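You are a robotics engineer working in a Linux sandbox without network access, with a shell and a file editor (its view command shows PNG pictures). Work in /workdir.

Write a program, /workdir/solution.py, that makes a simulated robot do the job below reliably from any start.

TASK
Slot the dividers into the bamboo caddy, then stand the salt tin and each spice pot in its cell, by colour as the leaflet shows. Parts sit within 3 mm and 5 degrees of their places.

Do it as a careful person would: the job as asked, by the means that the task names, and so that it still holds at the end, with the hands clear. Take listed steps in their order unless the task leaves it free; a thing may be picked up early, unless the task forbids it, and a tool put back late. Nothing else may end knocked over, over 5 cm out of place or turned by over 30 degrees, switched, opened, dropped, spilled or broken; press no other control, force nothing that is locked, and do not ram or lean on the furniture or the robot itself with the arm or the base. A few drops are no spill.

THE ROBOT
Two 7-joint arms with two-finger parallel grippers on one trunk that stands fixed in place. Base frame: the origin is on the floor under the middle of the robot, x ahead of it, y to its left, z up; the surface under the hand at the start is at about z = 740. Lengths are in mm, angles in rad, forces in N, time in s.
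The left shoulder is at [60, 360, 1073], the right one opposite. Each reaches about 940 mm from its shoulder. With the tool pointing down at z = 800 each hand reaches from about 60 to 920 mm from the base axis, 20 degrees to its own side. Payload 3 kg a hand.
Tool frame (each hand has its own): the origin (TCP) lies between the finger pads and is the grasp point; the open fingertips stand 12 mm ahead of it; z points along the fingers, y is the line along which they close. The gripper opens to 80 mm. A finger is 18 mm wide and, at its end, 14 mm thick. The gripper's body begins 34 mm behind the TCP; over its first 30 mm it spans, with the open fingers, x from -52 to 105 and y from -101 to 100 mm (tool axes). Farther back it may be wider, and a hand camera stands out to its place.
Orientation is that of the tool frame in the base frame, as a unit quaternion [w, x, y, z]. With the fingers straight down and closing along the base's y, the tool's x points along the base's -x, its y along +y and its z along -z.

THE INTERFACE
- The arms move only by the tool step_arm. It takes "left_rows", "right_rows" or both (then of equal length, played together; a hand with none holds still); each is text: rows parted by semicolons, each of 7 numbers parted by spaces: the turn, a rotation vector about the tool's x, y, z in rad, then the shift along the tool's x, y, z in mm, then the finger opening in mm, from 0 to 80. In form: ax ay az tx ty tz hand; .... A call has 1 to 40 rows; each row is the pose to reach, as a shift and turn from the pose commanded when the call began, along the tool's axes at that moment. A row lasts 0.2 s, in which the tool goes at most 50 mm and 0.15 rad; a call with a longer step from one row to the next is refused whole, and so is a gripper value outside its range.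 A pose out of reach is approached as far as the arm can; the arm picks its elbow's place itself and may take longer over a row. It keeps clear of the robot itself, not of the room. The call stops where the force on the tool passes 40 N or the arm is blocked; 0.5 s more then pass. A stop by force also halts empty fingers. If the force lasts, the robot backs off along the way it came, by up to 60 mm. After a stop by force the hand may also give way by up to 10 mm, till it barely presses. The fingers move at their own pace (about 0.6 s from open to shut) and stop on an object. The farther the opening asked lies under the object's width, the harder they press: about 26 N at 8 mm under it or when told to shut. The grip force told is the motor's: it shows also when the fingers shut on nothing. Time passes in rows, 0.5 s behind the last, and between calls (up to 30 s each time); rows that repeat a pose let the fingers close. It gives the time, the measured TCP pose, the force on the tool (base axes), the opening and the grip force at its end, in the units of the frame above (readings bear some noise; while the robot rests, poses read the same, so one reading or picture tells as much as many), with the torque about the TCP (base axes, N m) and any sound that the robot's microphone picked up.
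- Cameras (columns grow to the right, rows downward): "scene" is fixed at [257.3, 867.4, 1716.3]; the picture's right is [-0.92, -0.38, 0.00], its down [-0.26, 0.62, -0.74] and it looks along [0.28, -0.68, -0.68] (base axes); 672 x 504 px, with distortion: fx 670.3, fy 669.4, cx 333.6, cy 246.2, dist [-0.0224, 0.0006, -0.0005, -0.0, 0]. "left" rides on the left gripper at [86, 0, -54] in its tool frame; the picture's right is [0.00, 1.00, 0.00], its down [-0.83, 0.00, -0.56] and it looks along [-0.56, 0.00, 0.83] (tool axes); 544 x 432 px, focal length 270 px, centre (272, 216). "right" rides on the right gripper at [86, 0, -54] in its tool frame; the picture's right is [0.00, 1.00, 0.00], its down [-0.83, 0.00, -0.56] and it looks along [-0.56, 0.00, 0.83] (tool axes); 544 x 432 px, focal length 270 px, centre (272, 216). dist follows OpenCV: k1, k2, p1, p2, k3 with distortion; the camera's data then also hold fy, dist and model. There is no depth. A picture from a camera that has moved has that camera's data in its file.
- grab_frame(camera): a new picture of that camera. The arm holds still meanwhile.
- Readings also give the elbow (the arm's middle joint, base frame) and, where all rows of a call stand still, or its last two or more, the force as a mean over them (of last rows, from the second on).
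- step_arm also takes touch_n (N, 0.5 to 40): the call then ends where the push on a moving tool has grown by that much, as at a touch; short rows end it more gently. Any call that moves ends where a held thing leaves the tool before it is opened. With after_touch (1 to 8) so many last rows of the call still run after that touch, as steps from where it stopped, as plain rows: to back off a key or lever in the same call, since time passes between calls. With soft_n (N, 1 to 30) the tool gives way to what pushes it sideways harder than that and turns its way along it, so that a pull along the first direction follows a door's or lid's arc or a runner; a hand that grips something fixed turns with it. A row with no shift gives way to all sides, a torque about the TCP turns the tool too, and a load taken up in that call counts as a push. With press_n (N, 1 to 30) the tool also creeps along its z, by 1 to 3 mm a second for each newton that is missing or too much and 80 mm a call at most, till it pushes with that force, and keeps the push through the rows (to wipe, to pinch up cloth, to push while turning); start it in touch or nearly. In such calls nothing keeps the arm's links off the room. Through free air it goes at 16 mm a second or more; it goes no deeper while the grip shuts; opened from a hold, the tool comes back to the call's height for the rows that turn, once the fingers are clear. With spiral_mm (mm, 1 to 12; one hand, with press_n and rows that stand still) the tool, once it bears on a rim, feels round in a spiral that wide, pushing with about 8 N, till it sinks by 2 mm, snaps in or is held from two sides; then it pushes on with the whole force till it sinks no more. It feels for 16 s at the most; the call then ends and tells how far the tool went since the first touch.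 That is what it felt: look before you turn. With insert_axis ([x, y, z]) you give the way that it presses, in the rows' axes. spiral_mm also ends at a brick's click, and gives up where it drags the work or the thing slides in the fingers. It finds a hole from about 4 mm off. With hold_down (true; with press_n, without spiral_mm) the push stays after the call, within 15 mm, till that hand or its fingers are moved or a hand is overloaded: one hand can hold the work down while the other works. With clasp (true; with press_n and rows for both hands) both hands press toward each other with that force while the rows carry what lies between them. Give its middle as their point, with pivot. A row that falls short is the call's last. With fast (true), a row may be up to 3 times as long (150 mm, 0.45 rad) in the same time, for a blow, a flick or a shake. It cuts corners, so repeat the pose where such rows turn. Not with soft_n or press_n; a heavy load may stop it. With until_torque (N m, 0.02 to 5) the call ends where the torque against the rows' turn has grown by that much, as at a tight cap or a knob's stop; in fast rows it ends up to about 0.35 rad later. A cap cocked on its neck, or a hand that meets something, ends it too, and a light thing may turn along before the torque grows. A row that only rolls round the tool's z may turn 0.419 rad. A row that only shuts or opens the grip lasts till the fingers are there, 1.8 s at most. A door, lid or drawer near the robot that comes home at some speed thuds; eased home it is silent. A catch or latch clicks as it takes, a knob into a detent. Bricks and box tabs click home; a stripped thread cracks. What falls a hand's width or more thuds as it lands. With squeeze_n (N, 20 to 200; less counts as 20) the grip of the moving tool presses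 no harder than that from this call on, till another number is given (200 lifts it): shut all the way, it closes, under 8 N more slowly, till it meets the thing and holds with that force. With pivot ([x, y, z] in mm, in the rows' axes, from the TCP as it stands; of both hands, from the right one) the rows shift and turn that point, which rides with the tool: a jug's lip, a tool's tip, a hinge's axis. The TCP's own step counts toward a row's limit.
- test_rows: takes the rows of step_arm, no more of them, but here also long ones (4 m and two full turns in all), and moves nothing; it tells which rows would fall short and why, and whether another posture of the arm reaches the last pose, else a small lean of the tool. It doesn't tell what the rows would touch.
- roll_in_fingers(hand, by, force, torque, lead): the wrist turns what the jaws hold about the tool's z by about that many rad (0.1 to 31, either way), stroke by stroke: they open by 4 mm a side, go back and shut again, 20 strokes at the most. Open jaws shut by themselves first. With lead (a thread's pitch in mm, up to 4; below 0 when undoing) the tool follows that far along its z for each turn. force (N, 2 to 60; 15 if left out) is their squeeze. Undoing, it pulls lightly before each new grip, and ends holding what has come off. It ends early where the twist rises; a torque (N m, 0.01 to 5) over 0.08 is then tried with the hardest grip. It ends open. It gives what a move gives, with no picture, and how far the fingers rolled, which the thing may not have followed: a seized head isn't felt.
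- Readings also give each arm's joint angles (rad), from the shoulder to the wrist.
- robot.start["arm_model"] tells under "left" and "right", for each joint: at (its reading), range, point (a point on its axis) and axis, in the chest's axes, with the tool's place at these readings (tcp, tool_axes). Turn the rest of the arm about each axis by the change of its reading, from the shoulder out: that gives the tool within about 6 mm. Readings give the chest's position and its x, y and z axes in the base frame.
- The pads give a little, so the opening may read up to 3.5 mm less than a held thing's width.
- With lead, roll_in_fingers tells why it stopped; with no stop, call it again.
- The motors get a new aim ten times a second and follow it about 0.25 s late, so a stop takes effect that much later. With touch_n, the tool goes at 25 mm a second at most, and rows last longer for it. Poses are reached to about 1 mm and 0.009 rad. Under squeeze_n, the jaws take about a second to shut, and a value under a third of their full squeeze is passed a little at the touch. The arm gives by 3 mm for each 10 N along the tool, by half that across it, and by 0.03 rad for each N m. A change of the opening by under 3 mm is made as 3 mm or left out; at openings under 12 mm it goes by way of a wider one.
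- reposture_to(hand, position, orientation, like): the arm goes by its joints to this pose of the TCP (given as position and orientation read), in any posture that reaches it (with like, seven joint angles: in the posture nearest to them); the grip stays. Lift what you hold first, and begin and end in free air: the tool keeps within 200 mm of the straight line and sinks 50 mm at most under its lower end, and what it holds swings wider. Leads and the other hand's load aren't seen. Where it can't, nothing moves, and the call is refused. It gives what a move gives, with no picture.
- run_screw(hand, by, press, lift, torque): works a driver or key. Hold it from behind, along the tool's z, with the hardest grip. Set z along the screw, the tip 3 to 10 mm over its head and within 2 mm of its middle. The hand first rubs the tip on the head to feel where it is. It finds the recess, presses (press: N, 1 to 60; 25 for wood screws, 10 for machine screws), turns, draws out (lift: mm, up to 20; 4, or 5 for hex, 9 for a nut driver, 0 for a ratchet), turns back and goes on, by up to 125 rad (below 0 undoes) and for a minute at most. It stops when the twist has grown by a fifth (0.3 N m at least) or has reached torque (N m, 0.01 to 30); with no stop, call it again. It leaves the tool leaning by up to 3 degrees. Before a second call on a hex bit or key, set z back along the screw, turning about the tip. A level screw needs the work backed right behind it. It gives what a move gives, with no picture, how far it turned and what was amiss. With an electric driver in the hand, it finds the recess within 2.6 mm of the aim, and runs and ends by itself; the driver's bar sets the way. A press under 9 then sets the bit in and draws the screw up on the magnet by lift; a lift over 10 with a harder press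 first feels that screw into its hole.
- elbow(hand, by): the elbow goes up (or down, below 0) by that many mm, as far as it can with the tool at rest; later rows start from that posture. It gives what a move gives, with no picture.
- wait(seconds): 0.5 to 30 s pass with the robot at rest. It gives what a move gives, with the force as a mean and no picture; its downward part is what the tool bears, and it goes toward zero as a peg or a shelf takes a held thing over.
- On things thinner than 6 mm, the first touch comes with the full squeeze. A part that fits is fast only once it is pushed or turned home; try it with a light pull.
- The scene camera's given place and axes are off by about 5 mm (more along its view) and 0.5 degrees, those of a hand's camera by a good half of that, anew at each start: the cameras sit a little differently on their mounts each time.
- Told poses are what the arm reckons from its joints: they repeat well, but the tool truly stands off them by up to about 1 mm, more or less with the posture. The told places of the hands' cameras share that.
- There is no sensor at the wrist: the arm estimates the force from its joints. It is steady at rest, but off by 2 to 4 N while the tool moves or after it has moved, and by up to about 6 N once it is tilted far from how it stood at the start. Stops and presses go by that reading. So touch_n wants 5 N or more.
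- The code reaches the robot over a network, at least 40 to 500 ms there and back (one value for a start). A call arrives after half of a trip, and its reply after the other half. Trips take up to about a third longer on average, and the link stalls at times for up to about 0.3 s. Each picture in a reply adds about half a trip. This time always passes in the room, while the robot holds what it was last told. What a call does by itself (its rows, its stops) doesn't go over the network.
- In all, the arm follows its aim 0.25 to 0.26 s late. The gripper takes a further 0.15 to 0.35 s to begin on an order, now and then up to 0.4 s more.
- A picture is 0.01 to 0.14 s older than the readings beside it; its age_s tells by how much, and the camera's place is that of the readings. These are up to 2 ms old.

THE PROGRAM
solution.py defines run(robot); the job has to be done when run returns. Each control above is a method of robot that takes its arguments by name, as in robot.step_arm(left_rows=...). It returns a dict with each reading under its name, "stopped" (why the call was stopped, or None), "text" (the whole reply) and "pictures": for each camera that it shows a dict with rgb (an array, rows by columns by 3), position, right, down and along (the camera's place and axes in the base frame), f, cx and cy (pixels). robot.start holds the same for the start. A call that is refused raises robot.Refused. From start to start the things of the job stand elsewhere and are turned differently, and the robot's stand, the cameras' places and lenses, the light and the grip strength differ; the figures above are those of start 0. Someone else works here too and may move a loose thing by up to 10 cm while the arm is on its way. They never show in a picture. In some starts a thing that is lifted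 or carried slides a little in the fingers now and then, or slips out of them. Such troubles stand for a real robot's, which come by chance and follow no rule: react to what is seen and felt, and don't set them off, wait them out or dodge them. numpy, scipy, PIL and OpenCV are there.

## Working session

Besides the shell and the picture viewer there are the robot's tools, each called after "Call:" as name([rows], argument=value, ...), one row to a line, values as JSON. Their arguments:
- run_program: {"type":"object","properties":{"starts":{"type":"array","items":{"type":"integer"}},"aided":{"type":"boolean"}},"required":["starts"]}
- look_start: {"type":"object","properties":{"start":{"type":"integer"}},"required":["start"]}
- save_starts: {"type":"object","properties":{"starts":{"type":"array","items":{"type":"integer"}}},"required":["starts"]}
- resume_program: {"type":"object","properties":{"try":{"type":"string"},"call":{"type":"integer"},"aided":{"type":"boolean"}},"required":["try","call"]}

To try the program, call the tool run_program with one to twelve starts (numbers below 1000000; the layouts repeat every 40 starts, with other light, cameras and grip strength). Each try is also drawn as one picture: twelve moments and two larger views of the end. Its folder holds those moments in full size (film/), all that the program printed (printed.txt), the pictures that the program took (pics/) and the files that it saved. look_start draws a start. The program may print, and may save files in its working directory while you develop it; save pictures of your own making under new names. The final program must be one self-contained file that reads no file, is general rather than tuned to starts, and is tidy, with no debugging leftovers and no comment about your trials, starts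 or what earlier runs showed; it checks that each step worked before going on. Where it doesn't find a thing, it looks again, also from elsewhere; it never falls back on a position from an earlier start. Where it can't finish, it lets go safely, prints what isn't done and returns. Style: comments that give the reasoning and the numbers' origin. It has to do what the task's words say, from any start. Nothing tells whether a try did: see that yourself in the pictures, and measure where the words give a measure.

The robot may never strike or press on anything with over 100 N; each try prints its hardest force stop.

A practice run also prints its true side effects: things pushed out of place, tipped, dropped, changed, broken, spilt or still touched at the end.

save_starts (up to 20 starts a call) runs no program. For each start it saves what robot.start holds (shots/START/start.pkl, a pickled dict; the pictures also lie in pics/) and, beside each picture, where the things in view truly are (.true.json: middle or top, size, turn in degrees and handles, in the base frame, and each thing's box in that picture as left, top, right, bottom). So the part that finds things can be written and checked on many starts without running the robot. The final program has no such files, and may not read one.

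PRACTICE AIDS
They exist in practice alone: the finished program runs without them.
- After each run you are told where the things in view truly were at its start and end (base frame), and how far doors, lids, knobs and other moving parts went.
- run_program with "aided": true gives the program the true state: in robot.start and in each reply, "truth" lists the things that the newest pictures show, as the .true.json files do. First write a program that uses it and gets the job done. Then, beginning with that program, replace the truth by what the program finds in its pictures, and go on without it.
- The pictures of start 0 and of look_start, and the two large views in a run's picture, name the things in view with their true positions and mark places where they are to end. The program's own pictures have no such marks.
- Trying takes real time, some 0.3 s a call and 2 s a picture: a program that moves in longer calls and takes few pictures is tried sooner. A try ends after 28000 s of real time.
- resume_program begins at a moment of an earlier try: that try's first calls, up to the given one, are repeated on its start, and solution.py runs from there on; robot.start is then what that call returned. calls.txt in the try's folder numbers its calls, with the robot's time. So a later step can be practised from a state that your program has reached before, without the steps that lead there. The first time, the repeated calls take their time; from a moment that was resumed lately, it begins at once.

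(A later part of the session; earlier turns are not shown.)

```bash
cd /workdir && cat parts/50_plan.py parts/55_bench.py
```

```text
# ----------------------------------------------------------------------------
# Planning: which hand takes a thing how, and by which way it gets there
# ----------------------------------------------------------------------------

# Hands and loads travel 30 mm over the tallest thing of the job, a pot in its cell, wherever
# the things were last seen: someone may have moved one into the way.
SAFE_Z = TABLE_Z + FLOOR + POT.height + 30
ROOM = 16.0          # more clearance than this is not worth any effort
APPROACH = 24.0      # the fingers come down this much wider than a part, 12 mm a side
RELEASE = 9.0        # and open by this much to let go; the next cap is 22 mm away, a finger 14 thick
STEEPEST = np.radians(52)        # leaning farther, the wrist comes too near the table

# A way to hold a part: the tool's pose in the part's frame, and the width between the fingers.
Grip = collections.namedtuple("Grip", "tool span")


def clearance(body, obstacles, enough=ROOM):
    """The least gap between two lists of (shape, pose), up to enough."""
    least = enough
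    for (shape, place), (other, where) in itertools.product(body, obstacles):
        into = inverse(where) @ place
        for solid, points in ((other, apply(into, shape.points)), (shape, apply(inverse(into), other.points))):
            near = points[(np.abs(points - solid.centre) < solid.size / 2 + least).all(1)]
            if len(near):
                least = min(least, solid.gap(near).min())
    return least


def body_of(arm, tool):
    """The hand at this pose, with what it holds."""
    hand = [(hand_shape(round(arm.opening if arm.load is None else arm.span)), tool)]
    return hand + ([(arm.load.kind.hull, tool @ arm.held)] if arm.load else [])


def lifted(arm, tool):
    """The pose straight above, if need be, at which hand and load are over SAFE_Z."""
    lowest = min(apply(place, shape.corners)[:, 2].min() for shape, place in body_of(arm, tool))
    return shifted(tool, (0, 0, max(0.0, SAFE_Z - lowest)))


def route(arm, goal, tall):
    """Waypoints up, across and down to the goal. To pass the tall obstacles, the hand draws back or rises."""
    ends = [lifted(arm, arm.aim), lifted(arm, goal)]
    needed = min(clearance(body_of(arm, end), tall) for end in ends) - 2
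    for back, rise in ((0, 0), (60, 0), (0, 60), (130, 0), (60, 120), (200, 60), (130, 190)):
        detour = [shifted(end, (-back, 0, rise)) for end in ends] if back or rise else []
        points = [arm.aim, ends[0], *detour, ends[1], goal]
        path = [tool for start, end in itertools.pairwise(points[1:-1]) for tool in arm.line(start, end)]
        if all(arm.stretch(tool) < FULL_STRETCH and arm.bend(tool) < BEND_RANGE - 0.1
               and clearance(body_of(arm, tool), tall) > needed for tool in path):
            return [end for start, end in itertools.pairwise(points) if not np.allclose(start, end)]
    raise Trouble(f"the {arm.hand} arm has no free way")


def strain(arm, tool, spare):
    """A cost for working near the limits of an arm; a pitch of 10 degrees costs 1."""
    level = abs(tool[2, 1]) < 0.13 and -tool[2, 2] > np.cos(STEEPEST)       # the fingers close level, from above
    if not (level and arm.reaches(tool, spare) and arm.reaches(shifted(tool, (0, 0, 120)))):
        return np.inf
    return 3 * max(0, (arm.stretch(tool) - FULL_STRETCH + 45) / 37) ** 2 + (arm.roll(tool) / 2.2) ** 4


def best_tool(arm, kind, place, grip, margin, obstacles):
    """Of the tool poses that have a part at this place in this grip, the best, and its cost.

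    The fingers stand open by the margin. Wide open they forgive a miss, so then the arm may
    stretch all the way.
    """
    tools = [place @ pose(turn=(0, 0, turn)) @ grip.tool for turn in kind.turns]
    costs = [strain(arm, tool, SPARE if margin < APPROACH else 0) for tool in tools]
    best, least = None, np.inf
    for cost, tool in sorted(zip(costs, tools), key=lambda pair: pair[0]):
        if cost >= least:
            break
        hand = [(hand_shape(round(grip.span + margin)), tool)]
        gap = clearance(hand, obstacles)
        cost += 5 * (1 - gap / ROOM) ** 2
        if cost < least and gap > 1.5 and clearance(hand, [(kind.hull, place)]) > 2:
            best, least = tool, cost
    return best, least


@functools.cache
def grips(kind):
    """The ways to hold a part, as (cost, Grip), cheapest first.

    Pitching the hand about the line along which it closes keeps the pads flat on the part
    and adds up to 120 mm of reach. The steep pitches serve for a pot that has fallen over.
    """
    found = []
    steepest = 90 if kind is POT else 40
    for degrees, along in itertools.product(range(-steepest, steepest + 1, 10), kind.grip_spots):
        pitch = np.radians(degrees)
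        tip = 12 * np.cos(pitch) + 9 * abs(np.sin(pitch))        # the finger's lowest corner, under the TCP
        for flip in (0, np.pi) if kind in (SHORT, CADDY) else (0,):
            tool = hand_pose((along, kind.grip_line, kind.height - kind.tip_depth + tip), flip, pitch)
            found.append((abs(degrees / 10) ** 1.4 + abs(along) / 12, Grip(tool, kind.width)))
    if kind is POT:       # by its body it cannot go into its cell, but to where its cap is free
        for degrees, side, z in itertools.product(range(50, 171, 20), (-1, 1), (14, 30, 46)):
            found.append((30 + abs(degrees - 90) / 20, Grip(hand_pose((0, 0, z), 0, np.radians(degrees) * side), kind.shape.size[0])))
    return sorted(found, key=lambda pair: pair[0])


def plan_carry(arms, kind, start, goal, obstacles):
    """The best arm and Grip for taking a part from start to goal, or None."""
    best, least = None, np.inf
    for (cost, grip), arm in itertools.product(grips(kind), arms):
        if cost >= least:
            break
        tool, to_pick = best_tool(arm, kind, start, grip, APPROACH, obstacles)
        if cost + to_pick < least:
            total = cost + to_pick + best_tool(arm, kind, goal, grip, RELEASE, obstacles)[1]
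            if total < least:
                best, least = (arm, Grip(inverse(start) @ tool, grip.span)), total
    return best


def looking_at(arm, point, distance, yaw, lean, spin=0.0, slant=0.42):
    """The tool pose from which the camera sees the point at this slant to the tool's z.

    The part of the picture that the fingers leave free lies about 0.42 rad off the tool's z.
    """
    seen_at = arm.camera.told_seat[:3, 3] + distance * np.array([-np.sin(slant), 0, np.cos(slant)])
    return lifted(arm, hand_pose(point, yaw, -lean, spin) @ pose(-seen_at))


def can_hover(arm, tool, tall):
    return arm.reaches(tool) and arm.stretch(tool) < FULL_STRETCH - 20 and clearance(body_of(arm, tool), tall) >= ROOM


def viewpoint(arm, point, spin, distance, tall, slant=0.42):
    """A pose for looking down at a point, or None. The hand leans out only as far as the reach demands."""
    tools = (looking_at(arm, point, distance, arm.bearing(point), lean, spin, slant) for lean in np.radians((0, 10, 20, 30, 40)))
    return next((tool for tool in tools if can_hover(arm, tool, tall)), None)


def watch_post(arm, shape, place, hands, room, tall, low):
    """A pose from which to watch a divider from the side, or None.

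    It lies as low as is safe, to see under the hand that works, and leaves that hand so much
    room at each of its given poses. It shows as much as may be of the upright edges, which
    tell where the divider is along its length; the low things on the table may hide them.
    """
    uprights = apply(place, shape.points[np.abs(shape.tangents[:, 2]) > 0.9])
    centre = apply(place, shape.centre)
    posts = []
    for distance, degrees in itertools.product(range(230, 451, 20), range(-60, 61, 10)):
        yaw = arm.bearing(centre) + np.radians(degrees)
        tool = looking_at(arm, centre, distance, yaw, np.radians(45), slant=0.7)
        eye, shown = apply(tool, arm.camera.told_seat[:3, 3]), np.ones(len(uprights), bool)
        for other, where in hands[:1] + low:
            shown &= ~other.hides(apply(inverse(where), eye), apply(inverse(where), uprights), 2)
        posts.append((shown.mean() * np.sin(yaw - yaw_of(place)) ** 2 / distance * (1 - (degrees / 130) ** 2), tool))
    posts.sort(key=lambda post: -post[0])
    return next((tool for _, tool in posts
                 if clearance(body_of(arm, tool), hands, room) >= room and can_hover(arm, tool, tall)), None)
# ----------------------------------------------------------------------------
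# What is where
# ----------------------------------------------------------------------------

HALF_TURN = pose(turn=(0, 0, np.pi))
# A thing that is where it is thought to be shows 70 to 100 % of its edge points, and chance
# edges in a cluttered picture give about 30 %.
GOOD_SUPPORT, FULL_SUPPORT = 0.6, 0.85
POT_COLOURS = ("black", "blue", "red", "yellow", "green", "orange")
# The pots' cells in the leaflet's order: beside the tin first, then the front row.
POT_CELLS = ((-90, 30), (90, 30), (-90, -30), (-30, -30), (30, -30), (90, -30))
# The leaflet's last panel shows the caddy from above: its middle on the sheet, and its scale.
PLAN_MIDDLE, PLAN_SCALE = np.array([101, 0, 45]), 0.512


def seat_at(x, y, degrees=0):
    return pose((x, y, FLOOR), (0, 0, np.radians(degrees)))


DIVIDER_SEATS = ((LONG, seat_at(0, 0)), (CROSS, seat_at(-60, 0, 90)), (CROSS, seat_at(60, 0, 90)), (SHORT, seat_at(0, -28.75, 90)))


@functools.cache
def caddy_with(count):
    """The caddy with its first so many dividers, which tell its place where its ends are hidden."""
    return Shape(caddy_pieces() + [apply(seat, piece) for kind, seat in DIVIDER_SEATS[:count] for piece in kind.shape.pieces])


class Thing:
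    def __init__(self, name, kind, colour, seat=None):
        self.name, self.kind, self.colour = name, kind, colour
        self.seat = seat         # the pose in the caddy that it is to have
        self.place = None        # its pose when last seen; None while it is held or not found
        self.origin = None       # where it was last picked up
        self.seated = False


class Bench:
    """The things of the job, and how to find them in pictures."""

    def __init__(self):
        self.caddy, self.leaflet = Thing("caddy", CADDY, "wood"), Thing("leaflet", LEAFLET, None)
        self.dividers = [Thing(name + " divider", kind, "walnut", seat)
                         for name, (kind, seat) in zip(("long", "left cross", "right cross", "short"), DIVIDER_SEATS)]
        self.tin = Thing("salt tin", TIN, None, seat_at(0, 30))
        self.pots = [Thing(colour + " pot", POT, colour) for colour in POT_COLOURS]
        # In this order things are sought: each explains away what a later one might be taken for.
        self.things = [self.caddy, self.tin, *self.pots, self.leaflet, *self.dividers]
        self.bare = []           # places on the table with nothing foreign on them

    @property
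    def parts(self):
        """In the leaflet's order."""
        return [*self.dividers, self.tin, *self.pots]

    def seated(self):
        return [part for part in self.parts if part.seated]

    def known(self, but):
        return [thing for thing in self.things if thing.place is not None and thing not in but]

    def shapes(self, *but):
        return [(thing.kind.shape, thing.place) for thing in self.known(but)]

    def obstacles(self, *but):
        return [(thing.kind.hull, thing.place) for thing in self.known(but)] + [(TABLE, np.eye(4))]

    def goal_of(self, part):
        return self.caddy.place @ part.seat

    def set_place(self, thing, place):
        """Note where a thing is. What is seated rides with the caddy."""
        for part in self.seated() if thing is self.caddy else ():
            part.place = place @ inverse(thing.place) @ part.place
        thing.place = place

    def measure(self, thing, pictures, doubt=5.0, guess=None, spread=None, frame=None, nudges=()):
        """Fit a thing near where it was last seen, by its colour first. While the fit is poor,
        try by edges alone, and from the guess changed by each of the nudges."""
        guess = thing.place if guess is None else guess
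        frame = pose(guess[:3, 3], (0, 0, yaw_of(guess))) if frame is None else frame
        if spread is None:        # the turn of an upright pot does not show
            spread = STANDING[:5] + (1e-3 if thing.kind is POT and abs(guess[2, 2]) > 0.9 else STANDING[5],)
        shape, others = thing.kind.shape, self.shapes(thing)
        if thing is self.caddy:
            inside = [divider for divider in self.dividers if divider.seated]
            shape, others = caddy_with(len(inside)), self.shapes(thing, *inside)
            nudges = [pose((x, 0, 0)) for x in (-6, 6)]       # its long edges fit anywhere along it
        fits = []
        for nudge, colour in itertools.product((np.eye(4), *nudges), dict.fromkeys((thing.colour, None))):
            fits.append(fit(shape, colour, guess @ nudge, pictures, others, spread, frame, doubt))
            if fits[-1].support > FULL_SUPPORT:
                break
        return max(fits, key=lambda found: found.support)

    def confirm(self, thing, pictures, doubt=5.0, spread=None):
        found = self.measure(thing, pictures, doubt, spread=spread)
        if found.support < (0.72 if thing is self.caddy else GOOD_SUPPORT) or found.count < 20:
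            raise Trouble(f"the {thing.name} is not where it was")
        self.set_place(thing, found.place)

    def find(self, thing, pictures):
        """Seek a thing all over the table. Once the work has begun, a part may have fallen over."""
        rests = ["racked" if thing.kind in DIVIDERS else "standing"]
        if thing in self.parts and any(part.origin is not None for part in self.parts):
            rests += {POT: ["lying", "upside down"], TIN: ["lying"]}.get(thing.kind, ["lying", "lying over", "standing"])
        colour, riders = ("bamboo", self.seated()) if thing is self.caddy else (thing.colour, [])
        found = search(thing.kind, colour, pictures, self.shapes(thing, *riders), rests)
        if not (found and found.likeness > 0.2 and found.support > 0.5):
            return False
        if thing is self.caddy and thing.place is not None and found.place[:2, 0] @ thing.place[:2, 0] < 0:
            found.place = found.place @ HALF_TURN        # it has been moved, but hardly turned round
        self.set_place(thing, found.place)
        return True

    def take_stock(self, pictures, held):
        """Check every loose thing that these pictures should show, and seek those that are gone.
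        Gives the things that are still missing."""
        missing = []
        for thing in self.things:
            if thing.seated or thing in held:
                continue
            found = self.measure(thing, pictures) if thing.place is not None else None
            if found and found.support > GOOD_SUPPORT and found.count > 50:
                self.set_place(thing, found.place)
            elif found is None or (found.expected > 50 and found.support <= GOOD_SUPPORT and thing is not self.leaflet):
                missing.append(thing)
        for thing in missing:
            if thing is not self.caddy:       # its last place still tells which side is its front
                thing.place = None
        return [thing for thing in missing if not self.find(thing, pictures)]

    def face_caddy(self, pictures):
        """Settle which long wall is the front: it has a groove in the middle, which shows dark."""
        def brightness(xs, side):
            points = apply(self.caddy.place, box(xs, (59 * side,), (RIM,)))
            return np.mean([sample(picture.hsv, picture.project(points)[0])[:, 2] for picture in pictures])

        front, back = (brightness((-1.5, 0, 1.5), side) / brightness((-14, -11, 11, 14), side) for side in (-1, 1))
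        if abs(front - back) < 0.15:          # the groove is about half as bright as the rim
            raise Trouble("the caddy's front cannot be told from its back")
        if back < front:
            self.caddy.place = self.caddy.place @ HALF_TURN

    def colour_shares(self, patches, colours, pictures, but=()):
        """How much of each patch of points shows each colour, leaving out what known things cover."""
        hits, counts = np.zeros((len(patches), len(colours))), np.ones((len(patches), 1))
        for picture in pictures:
            pixels, seen = picture.project(np.array(patches))
            seen = seen * sample(picture.uncovered(self.shapes(*but)), pixels)
            counts[:, 0] += seen.sum(1)
            hits += np.stack([(seen * sample(picture.mask(colour), pixels)).sum(1) for colour in colours], axis=1)
        return hits / counts

    def read_leaflet(self, pictures):
        """Give each pot the cell that the leaflet shows in its colour."""
        disc = box((-4, 0, 4), (0,), (-4, 0, 4))        # the printed caps are 19 mm wide
        patches = [apply(self.leaflet.place @ SHEET, PLAN_MIDDLE + PLAN_SCALE * np.array([x, 0, y]) + disc) for x, y in POT_CELLS]
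        shares = self.colour_shares(patches, [pot.colour for pot in self.pots], pictures, [self.leaflet])
        cells, pots = linear_sum_assignment(-shares)
        if (shares[cells, pots] < 0.5).sum() > 1:       # five cells settle the sixth
            raise Trouble("the leaflet cannot be read")
        self.pots = [self.pots[index] for index in pots]
        for pot, cell in zip(self.pots, POT_CELLS):
            pot.seat = seat_at(*cell)

    def map_table(self, pictures):
        """Note where the table is bare, in the part of it that both arms reach with ease."""
        cells = sorted(itertools.product(range(420, 700, 35), range(-210, 211, 35)), key=lambda xy: np.hypot(xy[0] - 540, xy[1]))
        patch = box(range(-48, 49, 8), range(-48, 49, 8), (0,))
        shares = self.colour_shares([apply(on_table(*cell), patch) for cell in cells], ["table"], pictures)
        self.bare = [on_table(*cell) for cell, (share,) in zip(cells, shares) if share > 0.95]

    def free_spots(self, part):
        """Places on the table where a part may stay for a while."""
        return [spot for spot in self.bare
                if all(other.kind.hull.gap(apply(inverse(other.place) @ spot, [(0, 0, 20)]))[0] > part.kind.shape.radius + 15
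                       for other in self.known([part]))]
```

```bash
cd /workdir && cat parts/60_job.py
```

```text
# ----------------------------------------------------------------------------
# The job
# ----------------------------------------------------------------------------

ATTEMPTS = 8         # for each part
PLAY = 0.5           # between a divider's end and the bottom of its groove
LEAD = 6.0           # how much sooner one end of a divider goes in than the other
# Spreads of a held part's pose, in its own frame: between the pads it can slide and turn, but
# hardly shift sideways. A divider is seen in its plane by one camera and across it by the other.
IN_FINGERS = (6, 0.3, 6, 0.005, 0.1, 0.005)
IN_PLANE = (8, 1e-3, 8, 1e-5, 0.15, 1e-5)
ACROSS = (1e-3, 0.5, 1e-3, 1e-5, 1e-5, 0.004)
TOLERANCE = 3.0      # of a part's place, from the task


class Job:
    def __init__(self, robot):
        self.arms = [Arm(robot, hand) for hand in HANDS]
        self.active = self.arms[0]
        self.bench = Bench()
        self.caddy = self.bench.caddy
        self.surveyed = self.inspected = False
        self.misses = 0          # how often the part in hand has failed to go in

    # -- getting about --

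    def other(self, arm):
        return self.arms[arm is self.arms[0]]

    def tall(self):
        leaflet = self.bench.leaflet
        return [] if leaflet.place is None else [(LEAFLET.hull, leaflet.place)]

    def go(self, arm, goal):
        other = self.other(arm)
        arm.move(*route(arm, goal, self.tall() + body_of(other, other.tool)))

    def park(self, arm):
        home = hand_pose((350, 430 * arm.side, HIGH_Z))
        if apart(arm.tool, home)[0] > 10:
            self.go(arm, home)

    def take_turn(self, arm):
        self.park(self.other(arm))
        self.active = arm

    def rise(self, arm):
        """Go straight up, slowly enough to draw a part out from between others."""
        arm.move(lifted(arm, arm.aim), step=15)

    # -- looking --

    def look(self, arm):
        """Take a picture, and see how a pot or the tin sits in the fingers."""
        if arm.load and not arm.holds():
            raise Trouble(f"the {arm.load.name} has slipped from the fingers")
        picture = arm.look()
        if arm.load:
            if arm.load.kind not in DIVIDERS:
                self.measure_load(arm, picture, IN_FINGERS, 6)
            picture.blockers.append((arm.load.kind.shape, arm.tool @ arm.held))
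        return picture

    def measure_load(self, arm, picture, spread, doubt):
        """Fit the held part, which may have slid down in the fingers or swung about them."""
        guess, grip = arm.tool @ arm.held, inverse(arm.held)
        slips = [pose((x, 0, z)) @ grip @ pose(turn=(0, swing, 0)) @ arm.held
                 for x, z, swing in ((0, -6, 0), (0, -12, 0), (-7, 0, 0), (7, 0, 0), (0, 0, -0.2), (0, 0, 0.2))]
        found = self.bench.measure(arm.load, [picture], doubt, guess, spread, guess, slips if spread is IN_FINGERS else ())
        if found.support > GOOD_SUPPORT:
            arm.held = inverse(arm.tool) @ found.place
        return found.support > GOOD_SUPPORT

    def overview(self, arm):
        pictures = []
        for x in (600, 400):
            self.go(arm, hand_pose((x, 240 * arm.side, 1070)))
            pictures.append(self.look(arm))
        return pictures

    def views(self, arm, point, spins, distance, **options):
        """Pictures of a point with the hand spun by these angles, as far as the arm can take them."""
        self.take_turn(arm)
        pictures = []
        for spin in spins:
            tool = viewpoint(arm, point, spin, distance, self.tall(), **options)
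            if tool is not None:
                self.go(arm, tool)
                pictures.append(self.look(arm))
        return pictures

    def calibrate(self, arm):
        """Find the camera's true seat from three views of the caddy, with the hand spun between them."""
        pictures = self.views(arm, apply(self.caddy.place, (0, 0, RIM)), np.radians((50, -25, -100)) * arm.side, 260)
        if len(pictures) < 2:
            raise Trouble(f"the {arm.hand} camera cannot get a view of the caddy")
        before = arm.camera.error
        found = fit(CADDY.shape, "wood", self.caddy.place, pictures, self.bench.shapes(self.caddy), doubt=10, calibrate=True)
        if found.support < 0.8:       # less would mean that it stood differently in one of the views
            arm.camera.error = before
            raise Trouble("the caddy is not where it was")
        self.caddy.place = found.place
        return pictures

    def survey(self):
        """Find everything from above, then calibrate both hand cameras on the caddy."""
        bench = self.bench
        for thing in bench.things:
            thing.place = None
        pictures = [picture for arm in self.arms for picture in self.overview(arm)]
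        for thing in bench.things:
            if not bench.find(thing, pictures) and thing in (self.caddy, bench.leaflet):
                raise Trouble(f"the {thing.name} has not been found")
        close = [picture for arm in self.arms[::-1] for picture in self.calibrate(arm)]
        bench.face_caddy(close)
        bench.leaflet.place = bench.measure(bench.leaflet, pictures).place
        if bench.take_stock(pictures, ()):
            self.look_again(self.caddy.place[:3, 3])
        bench.read_leaflet(pictures + close)
        bench.map_table(pictures)
        self.surveyed = True

    def face_short(self, part):
        """Settle which end of the short divider has the tab, which shows only from the side."""
        arm = min(self.arms, key=lambda arm: np.linalg.norm(part.place[:3, 3] - arm.shoulder))
        centre = apply(part.place, SHORT.shape.centre)
        across = (yaw_of(part.place) - arm.bearing(centre)) % np.pi - np.pi / 2
        pictures = self.views(arm, centre, [across * 0.8], 190, slant=0.65)
        fits = [self.bench.measure(part, pictures, 7, part.place @ turn) for turn in (np.eye(4), HALF_TURN)] if pictures else []
        found = max(fits, key=lambda found: found.support, default=None)
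        if found is None or found.support < GOOD_SUPPORT:
            raise Trouble("the short divider is not where it was")
        part.place = found.place

    def look_again(self, point):
        """Look round a point, and over the whole table if something is still missing then."""
        held = [arm.load for arm in self.arms]
        pictures = self.views(self.active, point, np.radians((20, -70)) * self.active.side, 330)
        if not pictures or self.bench.take_stock(pictures, held):
            for arm in (self.other(self.active), self.active):
                self.take_turn(arm)
                pictures += self.overview(arm)
            self.bench.take_stock(pictures, held)

    # -- taking hold --

    def grasp(self, thing, arm, grip):
        """Close the fingers on a thing, looking at it from above and again between the fingers.
        Gives its pose in the tool's frame."""
        self.take_turn(arm)
        arm.span, arm.opening = grip.span, grip.span + APPROACH
        self.go(arm, lifted(arm, thing.place @ grip.tool))
        self.bench.confirm(thing, [self.look(arm)])
        tool = thing.place @ grip.tool
        arm.move(at_height(tool, arm.aim[2, 3]))
        if arm.feel_down(tool[2, 3]) > 3:
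            raise Trouble(f"something is in the way of the {thing.name}")
        # From here a divider is seen end on, which tells little of its place along its length.
        self.bench.confirm(thing, [self.look(arm)], 3, (0.01, 5, 0.01, 1e-4, 1e-4, 0.05) if thing.kind in DIVIDERS else None)
        tool = thing.place @ grip.tool
        if apart(arm.tool, tool)[0] > 1.5:
            arm.move(tool)
        arm.set_grip(0)
        if not arm.holds():
            arm.set_grip(grip.span + APPROACH)
            raise Trouble(f"the grip on the {thing.name} is wrong")
        # The fingers have drawn the thing to their middle; along them it sits as it was seen.
        miss = twist(inverse(arm.tool) @ tool)
        return pose(miss[:3] * (1, 0, 1), miss[3:] * (0, 1, 0)) @ inverse(grip.tool)

    def pick(self, part, arm, grip):
        arm.held, arm.load = self.grasp(part, arm, grip), part
        part.origin, part.place, part.seated = part.place, None, False
        self.misses = 0
        self.rise(arm)

    def let_go(self, arm, margin):
        part = arm.load
        arm.set_grip(arm.span + margin)
        arm.load, part.place = None, arm.tool @ arm.held
        self.rise(arm)

    # -- putting in --

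    def tool_for(self, arm, inside):
        """The tool pose that has the load at this pose in the caddy."""
        return self.caddy.place @ inside @ inverse(arm.held)

    def lower(self, arm, inside):
        """Line the load up over a pose in the caddy, then feel down to it."""
        tool = self.tool_for(arm, inside)
        arm.move(at_height(tool, arm.aim[2, 3]))
        if arm.feel_down(tool[2, 3]) > 3:
            raise Trouble(f"the {arm.load.name} has met something over the rim")

    def press_home(self, arm, seat, allowed):
        """Sink until the floor bears the load. At 10 N the arm gives 3 mm, so it aims that much deeper."""
        left = arm.feel_down(self.tool_for(arm, seat)[2, 3] - 3, 10, 2) - 3
        if left > allowed:
            raise Trouble(f"the {arm.load.name} is stuck {left:.0f} mm over its seat")

    def stand(self, arm, seat):
        """Stand a pot or the tin in its cell, which leaves it 2 or 3 mm a side."""
        over = shifted(seat, (0, 0, RIM - FLOOR + 7))
        self.lower(arm, over)
        self.bench.confirm(self.caddy, [self.look(arm)], 3)
        arm.move(self.tool_for(arm, over))
        arm.centre(arm.held[:3, 3], apply(self.caddy.place, seat[:3, 3]))
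        # Nothing can stop it between rim and floor: an early touch there means that it has slid.
        self.press_home(arm, seat, (RIM - FLOOR) / 2)

    def post_watcher(self, arm, seat):
        """Bring the other hand to where it sees the divider go in, and is not in this hand's way."""
        watcher, over = self.other(arm), shifted(seat, (0, 0, RIM - FLOOR))
        hands = [body_of(arm, tool)[0] for tool in (self.tool_for(arm, over), self.tool_for(arm, seat), arm.tool)]
        for room in (60, 85, 110):       # the robot keeps its hands about 50 mm apart
            post = watch_post(watcher, arm.load.kind.shape, self.caddy.place @ over, hands, room, self.tall(), self.bench.obstacles())
            if post is not None:
                self.go(watcher, post)
                if not arm.meets_other(shifted(self.tool_for(arm, seat), (0, 0, -10))):
                    return
        raise Trouble(f"the {watcher.hand} hand has nowhere to watch from")

    def side_view(self, arm):
        """The other hand's picture of the work, with its pose corrected to agree with the caddy."""
        picture = self.other(arm).look()
        picture.blockers.append((hand_shape(round(arm.width)), arm.tool))
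        picture.blockers += [(arm.load.kind.shape, arm.tool @ arm.held)] if arm.load else []
        found = self.bench.measure(self.caddy, [picture], 3, spread=(2, 2, 2, 0.005, 0.005, 0.005))
        if found.support < GOOD_SUPPORT:
            raise Trouble("the caddy is not where it was")
        picture.told = self.caddy.place @ inverse(found.place) @ picture.told
        del picture.blockers[2:]
        return picture

    def watch(self, arm):
        """Measure a held divider against the caddy, which each picture shows too, so that the
        errors of cameras and arms drop out. Gives its pose in the caddy."""
        own = self.look(arm)
        self.bench.confirm(self.caddy, [own], 3)
        side = self.side_view(arm)
        if not any(self.measure_load(arm, side, IN_PLANE, doubt) for doubt in (4, 12, 25)):
            raise Trouble(f"the {arm.load.name} cannot be made out in the fingers")
        del own.blockers[1:]
        self.measure_load(arm, own, ACROSS, 1)
        return inverse(self.caddy.place) @ arm.tool @ arm.held

    def slot(self, arm, seat):
        """Slot a divider in, one end before the other.

        It has half a millimetre of play, less than the arm's steps in place and turn add up to,
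        and an end that catches only swivels it in the fingers, with too little force to be felt.
        So each end is centred by itself, and the other hand's camera sees whether both are in.
        """
        half = arm.load.kind.shape.size[0] / 2
        tilt = min(LEAD / (2 * half), 0.05)

        def tilted(end, depth, gap):
            """The pose that has this end's lower corner so far under the rim and from its groove's bottom."""
            return seat @ pose((end * (half + PLAY - gap), 0, RIM - FLOOR - depth), (0, -tilt, 0)) @ pose((-end * half, 0, 0))

        def enter(end, gap):
            corner, inside = (end * half, 0, 0), tilted(end, 4, gap)
            arm.centre(apply(arm.held, corner), apply(self.caddy.place @ inside, corner))
            arm.feel_down(self.tool_for(arm, inside)[2, 3], step=2)

        self.post_watcher(arm, seat)
        self.lower(arm, tilted(-1, -14, 1.3))
        self.watch(arm)
        self.lower(arm, tilted(-1, -3, 1.3))
        self.watch(arm)
        enter(-1, 1.3)
        enter(1, 0.7)       # the first end now all but touches, which leaves this one all the play
        if apply(self.watch(arm), box((-half, half), (0,), (0,)))[:, 2].max() > RIM - 2:
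            raise Trouble(f"the {arm.load.name} has caught on the rim")
        if arm.load.kind is SHORT:       # it keeps to its groove's bottom, so that its inner end clears the long one
            seat = seat @ pose((-PLAY, 0, 0))
        arm.move(self.tool_for(arm, shifted(seat, (0, 0, RIM - FLOOR - 10))), step=2, touch_n=10)
        self.press_home(arm, seat, TOLERANCE)

    def put(self, arm):
        """Put the load into its seat, or down on the table if this grip does not get it there."""
        part, bench = arm.load, self.bench
        self.take_turn(arm)
        tool, _ = best_tool(arm, part.kind, bench.goal_of(part), Grip(inverse(arm.held), arm.span), RELEASE, bench.obstacles())
        if tool is None or (self.misses > 2 and part.kind not in DIVIDERS):
            return self.set_down(arm, self.stopovers(part))
        self.misses += 1
        seat = inverse(self.caddy.place) @ tool @ arm.held
        self.go(arm, lifted(arm, tool))
        bench.confirm(self.caddy, [self.look(arm)])
        (self.slot if part.kind in DIVIDERS else self.stand)(arm, seat)
        self.let_go(arm, RELEASE)
        part.place, part.seated = self.caddy.place @ seat, True
        pictures = [self.look(arm)]
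        bench.confirm(self.caddy, pictures)
        # Half a millimetre is left for the error of measurement.
        self.check_seat(part, pictures + ([self.side_view(arm)] if part.kind in DIVIDERS else []), TOLERANCE - 0.5)

    def check_seat(self, part, pictures, allowed):
        """See that a part sits in its place. If not, it counts as loose again, to be taken anew.

        No part can be turned by 5 degrees in its cell or grooves, so only its place is judged:
        a divider's at both ends, as one of them may stand high.
        """
        if part.kind in DIVIDERS:
            spread, points = (1, 0.3, 4, 0.002, 0.03, 0.002), box(part.kind.shape.size[0] * np.array([-0.5, 0.5]), (0,), (20,))
        else:
            spread, points = (4, 4, 1, 0.01, 0.01, 0.05 if part.kind is TIN else 1e-3), part.kind.shape.centre[None]
        found = self.bench.measure(part, pictures, 3, spread=spread)
        miss = np.linalg.norm(apply(found.place, points) - apply(part.place, points), axis=1).max()
        # Walnut against walnut, and black against a shaded cell, show only about half of their edges.
        if found.support < 0.4 or miss > allowed:
            part.place, part.seated = found.place if found.support > GOOD_SUPPORT else None, False
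            raise Trouble(f"the {part.name} does not sit in its place")

    # -- getting round what is out of reach --

    def stopovers(self, part):
        """Poses on the table from which a part gets on: upright ones from which a hand can take
        it to its seat, and then, for a pot, lying ones from which it can be stood up."""
        spots, obstacles = self.bench.free_spots(part)[:8], self.bench.obstacles(part)
        upright = None
        for spot, yaw in itertools.product(spots, (0,) if part.kind is POT else (0, np.pi / 2)):
            place = spot @ pose(turn=(0, 0, yaw))
            if plan_carry(self.arms, part.kind, place, self.bench.goal_of(part), obstacles):
                upright = place if upright is None else upright
                yield place
        for spot, yaw in itertools.product(spots if part.kind is POT and upright is not None else (), np.radians((90, 45, 135, 0, 180))):
            place = spot @ pose(turn=(0, 0, yaw)) @ rest_pose(POT, "lying")       # at 90 degrees its cap points ahead
            if plan_carry(self.arms, POT, place, upright, obstacles):
                yield place

    def set_down(self, arm, places):
        part, grip = arm.load, Grip(inverse(arm.held), arm.span)
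        tools = (best_tool(arm, part.kind, place, grip, APPROACH, self.bench.obstacles())[0] for place in places)
        tool = next((tool for tool in tools if tool is not None), None)
        if tool is None:
            raise Trouble(f"there is no room to put the {part.name} down")
        place = tool @ arm.held
        self.go(arm, lifted(arm, tool))
        self.look(arm)
        tool = place @ inverse(arm.held)
        arm.move(at_height(tool, arm.aim[2, 3]))
        # The last 20 mm go slowly, for the part may hang lower in the fingers than it seems.
        if arm.feel_down(tool[2, 3] + 20) > 3 or arm.feel_down(tool[2, 3] - 3, step=1.5) > 18:
            raise Trouble(f"something is under the {part.name}")
        self.let_go(arm, APPROACH)

    def draw_caddy(self, part):
        """Draw the caddy nearer by its front wall, just so far that a hand reaches this part's seat."""
        bench, caddy = self.bench, self.caddy
        loose = bench.obstacles(caddy, *bench.seated())[:-1]
        for distance, angle in itertools.product(range(20, 130, 8), (0, 0.4, -0.4, 0.8, -0.8)):
            shift = -distance * np.array([np.cos(angle), np.sin(angle), 0])
            drawn, goal = shifted(caddy.place, shift), shifted(bench.goal_of(part), shift)
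            if (clearance([(CADDY.hull, drawn)], loose) > 8
                    and plan_carry(self.arms, part.kind, goal, goal, [(CADDY.hull, drawn)] + self.tall())):
                break
        else:
            raise Trouble(f"neither hand reaches the seat of the {part.name}")
        plan = plan_carry(self.arms, CADDY, caddy.place, caddy.place, bench.obstacles(caddy))
        if plan is None:
            raise Trouble("neither hand can take hold of the caddy")
        arm = plan[0]
        held = self.grasp(caddy, *plan)
        arm.follow(arm.line(arm.aim, shifted(arm.aim, shift), 4), touch_n=15)
        arm.set_grip(arm.span + RELEASE)
        bench.set_place(caddy, arm.tool @ held)
        self.rise(arm)
        bench.confirm(caddy, [self.look(arm)])

    def advance(self, part):
        """Take a part one step on: into its seat if that can be done, else to where it can."""
        bench, kind = self.bench, part.kind
        if self.active.load is part:
            return self.put(self.active)
        if part.place is None:
            raise Trouble(f"the {part.name} has not been found")
        if kind is SHORT:
            self.face_short(part)
        goal, obstacles = bench.goal_of(part), bench.obstacles(part)
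        plan = plan_carry(self.arms, kind, part.place, goal, obstacles)
        if plan is None and plan_carry(self.arms, kind, goal, goal, obstacles) is None:
            return self.draw_caddy(part)
        if plan is None and plan_carry(self.arms, kind, part.place, part.place, obstacles):
            plans = (plan_carry(self.arms, kind, part.place, stopover, obstacles) for stopover in self.stopovers(part))
            plan = next(filter(None, plans), None)
        if plan is None:
            raise Trouble(f"neither hand can take the {part.name}")
        self.pick(part, *plan)

    # -- the whole --

    def recover(self):
        """Get clear of the work, and find out how things stand now."""
        arm = self.active
        point = at_height(arm.tool, TABLE_Z + 20)[:3, 3]
        if not arm.holds():
            arm.load = None
        for each in self.arms:
            each.unwind()
        self.rise(arm)
        if arm.load is None:
            arm.opening = 80.0
        elif self.bench.measure(self.caddy, [self.look(arm)]).support > 0.8:
            return
        if self.surveyed:
            self.look_again(point)

    def persist(self, done, step):
        """Repeat a step until done, recovering after each trouble. Gives whether it got there."""
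        troubled = False
        for _ in range(ATTEMPTS):
            try:
                if troubled:
                    self.recover()
                for _ in range(6):
                    if done():
                        return True
                    step()
            except Trouble as trouble:
                print(f"Trying again: {trouble}.")
                troubled = True
        return done()

    def inspect(self):
        """Look at the filled caddy from above, in case something has been disturbed since it went in."""
        pictures = self.views(self.active, apply(self.caddy.place, (0, 0, RIM)), np.radians((20, -70)) * self.active.side, 260)
        self.bench.confirm(self.caddy, pictures)
        for part in self.bench.parts[len(self.bench.dividers):]:
            self.check_seat(part, pictures, TOLERANCE)
        self.inspected = True

    def finish(self):
        """Fill the caddy and inspect it. A part that the inspection finds amiss goes in anew."""
        part = next((part for part in self.bench.parts if not part.seated), None)
        self.advance(part) if part else self.inspect()

    def work(self):
        if not self.persist(lambda: self.surveyed, self.survey):
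            return
        for part in self.bench.parts:
            if not self.persist(lambda: part.seated, lambda: self.advance(part)):
                return
        self.persist(lambda: self.inspected, self.finish)

    def clear_up(self):
        """Put down what is still held, where it came from or on the bare table, and get the hands clear."""
        arm = self.active
        self.persist(lambda: arm.load is None, lambda: self.set_down(arm, [*self.bench.free_spots(arm.load), arm.load.origin]))
        for arm in self.arms:
            try:
                self.park(arm)
            except Trouble as trouble:
                print(f"Not parked: {trouble}.")


def run(robot):
    job = Job(robot)
    job.work()
    job.clear_up()
    undone = [part.name for part in job.bench.parts if not part.seated]
    if undone:
        print("Not done. Not in the caddy:", ", ".join(undone))
    else:
        print("Done." if job.inspected else "All parts are in, but the last look could not confirm it.")
```

```bash
cd /workdir && cat dev/debug.py && cat dev/l.sh dev/lg.sh && ls runs | tail -14 && wc -l runs/020_start30/printed.txt
```

```text
# ---------------- development logging (not part of the final program) ----------------
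import pickle as _pickle, time as _time, traceback as _traceback
np.set_printoptions(precision=2, suppress=True, linewidth=220)
_LOG = open("log.txt", "w")
_SHOTS, _STATE = [], {"calls": 0, "t": 0, "truth": None, "job": None, "depth": 0}
_print = print


def _log(*a):
    _print(*a, file=_LOG, flush=True)


def print(*a):
    if not any(isinstance(x, str) and x in ("off by", "groove") for x in a):
        _print(*a)
    _log("PRINT", *a)


class _Spy:
    def __init__(self, robot):
        self._r, self.start, self.Refused = robot, robot.start, robot.Refused

    def __getattr__(self, name):
        def call(**kw):
            _STATE["calls"] += 1
            rep = getattr(self._r, name)(**kw)
            _STATE["t"] = rep.get("t", _STATE["t"])
            if name == "grab_frame":
                _STATE["truth"] = rep.get("truth")
            elif name == "step_arm":
                h = "left" if "left_rows" in kw else "right"
                rows = kw[h + "_rows"].split(";")
                _log(f"  #{_STATE['calls']} t{rep['t']} {h[0]} n{len(rows)} last[{' '.join('%.3g' % round(float(v), 3) for v in rows[-1].split())}]",
                     {k: v for k, v in kw.items() if "rows" not in k} or "", rep[h + "_position"], "w", rep[h + "_grip_width"], "F", rep[h + "_contact_force"], "q[" + " ".join("%.1f" % q for q in rep[h + "_joint angles"]) + "]",
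                     "STOP " + rep["stopped"][:400] if rep["stopped"] else "", *[f"{k[:22]}={v}" for k, v in rep.items() if k not in self.start and k != "truth" and "allow" not in k and "mean force" not in k])
            else:
                _log(f"  #{_STATE['calls']} {name}", rep.get("text", "")[:300].replace("\n", " | "))
            return rep
        return call


_look = Arm.look


def _look_logged(self):
    p = _look(self)
    job = _STATE["job"]
    p.index = len(_SHOTS)
    _SHOTS.append(dict(data={k: v for k, v in p.data.items() if k != "rgb"}, png=cv2.imencode(".png", np.asarray(p.data["rgb"]))[1], hand=self.hand,
                       width=self.width, seat=self.camera.told_seat, error=self.camera.error, grey=self.camera.grey, truth=_STATE["truth"],
                       load=self.load and self.load.name, held=self.held, call=_STATE["calls"], bare=job.bench.bare, origin=self.load and self.load.origin,
                       things={t.name: (t.place, t.seated) for t in job.bench.things}))
    extra = ""
    if self.load and _STATE["truth"]:
        c = apply(p.tool @ self.held, self.load.kind.shape.centre)
        t = min(_STATE["truth"], key=lambda t: np.linalg.norm(c - t["centre"]))
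        extra = f"held {t['name']}: true-believed (tool axes) {(t['centre'] - c) @ p.tool[:3, :3]} tilt {t['tilt']}"
    _log(f"  #{_STATE['calls']} PIC {p.index} {self.hand} {extra}")
    return p


Arm.look = _look_logged
_fit, _search = fit, search
_NAMES = {id(k.shape): n for n, k in dict(caddy=CADDY, long=LONG, cross=CROSS, short=SHORT, pot=POT, tin=TIN, leaflet=LEAFLET).items()}
_NAMES.update({id(caddy_with(n)): "caddy" for n in range(5)})


def _err(shape, place):
    if not _STATE["truth"]:
        return ""
    c = apply(place, shape.centre)
    t = min(_STATE["truth"], key=lambda t: np.linalg.norm(c - t["centre"]) + 99 * (_NAMES[id(shape)] not in t["name"]))
    return f"err {c - t['centre']} dyaw {(np.degrees(yaw_of(place)) - t['yaw'] + 90) % 180 - 90:.1f}"


def fit(shape, colour, guess, pictures, *a, **k):
    r = _fit(shape, colour, guess, pictures, *a, **k)
    if not _STATE["depth"]:
        d = twist(inverse(guess) @ r.place)
        _log(f"     fit {_NAMES.get(id(shape))} {colour} pics{[getattr(p, 'index', -1) for p in pictures]} S{r.support:.2f} n{r.count} moved {d[:3]} {np.degrees(d[3:])} {_err(shape, r.place)}",
             f"seat {twist(pictures[0].camera.error) * (1, 1, 1, 57.3, 57.3, 57.3)}" if k.get("calibrate") else "")
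    return r


def search(kind, colour, pictures, *a, **k):
    _STATE["depth"] += 1
    t0 = _time.time()
    r = _search(kind, colour, pictures, *a, **k)
    _STATE["depth"] -= 1
    _log(f"     search {_NAMES[id(kind.shape)]} {colour} pics{[getattr(p, 'index', -1) for p in pictures]} {_time.time() - t0:.1f}s",
         r and f"L{r.likeness:.2f} S{r.support:.2f} n{r.count} lean {np.degrees(lean_of(r.place)):.0f} at {r.place[:3, 3]} {np.degrees(yaw_of(r.place)):.0f}")
    return r


def _trace(name):
    inner = getattr(Job, name)

    def outer(self, *a, **k):
        _STATE["job"] = self
        _log(name.upper(), *[getattr(x, "name", getattr(x, "hand", "")) for x in a])
        try:
            r = inner(self, *a, **k)
            if name == "watch":
                h = a[0].load.kind.shape.size[0] / 2
                _log("   ENDS", apply(inverse(a[0].load.seat) @ r, [(-h, 0, 0), (h, 0, 0)]).ravel() - (0, 0, 40, 0, 0, 40))
            return r
        finally:
            pass
    setattr(Job, name, outer)


for _name in list(vars(Job)):
    if callable(getattr(Job, _name)) and _name[0] != "_" and _name not in (
            "other", "tall", "look", "go", "park", "take_turn", "views", "rise", "measure_load", "tool_for", "side_view", "stopovers", "persist", "lower", "advance", "work", "finish"):
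        _trace(_name)
_run = run
_RESUME = None
_MODEL = {'left': {'at': [0.07767, -0.05568, 0.12514, 2.16613, 0.0082, 1.03009, 0.19722], 'range': [[-2.86234, 2.86234], [-1.72788, 1.72788], [-2.86234, 2.86234], [0.10472, 3.03687], [-2.86234, 2.86234], [-0.57596, 3.12414], [-3.64774, 2.07694]]}, 'right': {'at': [0.22881, -0.25168, 0.14888, 2.36649, 0.04311, 1.02398, 0.35046], 'range': [[-2.86234, 2.86234], [-1.72788, 1.72788], [-2.86234, 2.86234], [0.10472, 3.03687], [-2.86234, 2.86234], [-0.57596, 3.12414], [-3.64774, 2.07694]]}}
#RESUME
if _RESUME:
    import base64 as _b64
    _init = Job.__init__

    def _init2(self, robot):
        _init(self, robot)
        s = _pickle.loads(_b64.b64decode(_RESUME))
        _STATE["job"] = self
        for pot, cell in zip(self.bench.pots, POT_CELLS):
            pot.seat = seat_at(*cell)
        for t in self.bench.things:
            t.place, t.seated = s["things"][t.name]
        self.bench.bare = s.get("bare") or [on_table(*c) for c in sorted(itertools.product(range(420, 700, 35), range(-140, 141, 35)), key=lambda xy: np.hypot(xy[0] - 540, xy[1]))]
        for arm in self.arms:
            arm.camera.told_seat, arm.camera.error, arm.camera.grey = s["cams"][arm.hand]
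            arm.opening = min(arm.width, 80.0)
            if arm.hand == s["hand"]:
                self.active = arm
                if s["load"]:
                    arm.load, arm.held, arm.opening = next(t for t in self.bench.things if t.name == s["load"]), s["held"], 0.0
                    arm.load.origin, arm.span = s["origin"], arm.width
        self.surveyed = True
        self.bench.dividers[0].origin = np.eye(4)
    Job.__init__ = _init2
    _arm_init = Arm.__init__

    def _arm_init2(self, robot, hand):
        robot.start.setdefault("pictures", {}).setdefault(hand, dict(position=(0, 0, 0), right=(1, 0, 0), down=(0, 1, 0), along=(0, 0, 1)))
        robot.start.setdefault("arm_model", _MODEL)
        _arm_init(self, robot, hand)
    Arm.__init__ = _arm_init2


def run(robot):
    t0 = _time.time()
    try:
        _run(_Spy(robot))
    except Exception:
        _log(_traceback.format_exc())
        _print("CRASH", _traceback.format_exc().splitlines()[-1])
    finally:
        _pickle.dump(_SHOTS, open("shots.pkl", "wb"))
        _print(f"[{_STATE['calls']} calls, {len(_SHOTS)} pictures, robot {_STATE['t']} s, real {_time.time() - t0:.0f} s]")
#!/bin/bash
# l.sh RUN FROM TO : lines of the log
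sed -n "$2,$3p" /workdir/runs/$1/log.txt | sed -e 's/  */ /g' -e 's/\[ /[/g' -e "s/{'touch_n': \([0-9.]*\)}/T\1/" -e 's/stopped in row/row/' -e 's/; the commanded.*//' -e 's/true-believed (tool axes)/d/' -e 's/stops so far.*//' -e 's/: the force on the tool changed by.*/ touch/' | cut -c1-${W:-170}
#!/bin/bash
# lg.sh RUN FROM_PATTERN NLINES
f=$(ls -d /workdir/runs/$1)/log.txt
grep -A${3:-30} -m${4:-1} -e "$2" $f | sed -e 's/  */ /g' -e 's/\[ /[/g' -e "s/{'touch_n': \([0-9]*\)}/T\1/" -e 's/stopped in row/row/' -e 's/; the commanded.*//' -e 's/true-believed (tool axes)/d/' -e 's/ sd \[[^]]*\]//' | cut -c1-${W:-170}
018_start15
019_start15
020_start0
020_start10
020_start11
020_start12
020_start13
020_start14
020_start30
020_start38
020_start4
020_start6
020_start7
020_start9
13 runs/020_start30/printed.txt
```

```bash
cd /workdir && cut -c1-230 runs/020_start30/printed.txt | head -120
```

```text
Trying again: the caddy has not been found.
Trying again: the right arm did not arrive: it fell short.
Trying again: the right arm did not arrive: it fell short.
Trying again: the right arm did not arrive: it fell short.
Trying again: the right arm did not arrive: it fell short.
Trying again: the right arm did not arrive: it fell short.
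Trying again: the right arm did not arrive: it fell short.
Trying again: the right arm did not arrive: it fell short.
Trying again: the right arm did not arrive: it fell short.
Trying again: the left arm did not arrive: stopped in row 19 (left hand): the arm was blocked (hand on something outside); the commanded pose is now the measured one.
Trying again: the right arm did not arrive: it fell short.
Not done. Not in the caddy: long divider, left cross divider, right cross divider, short divider, salt tin, black pot, blue pot, red pot, yellow pot, green pot, orange pot
[111 calls, 33 pictures, robot 242.2 s, real 640 s]
```

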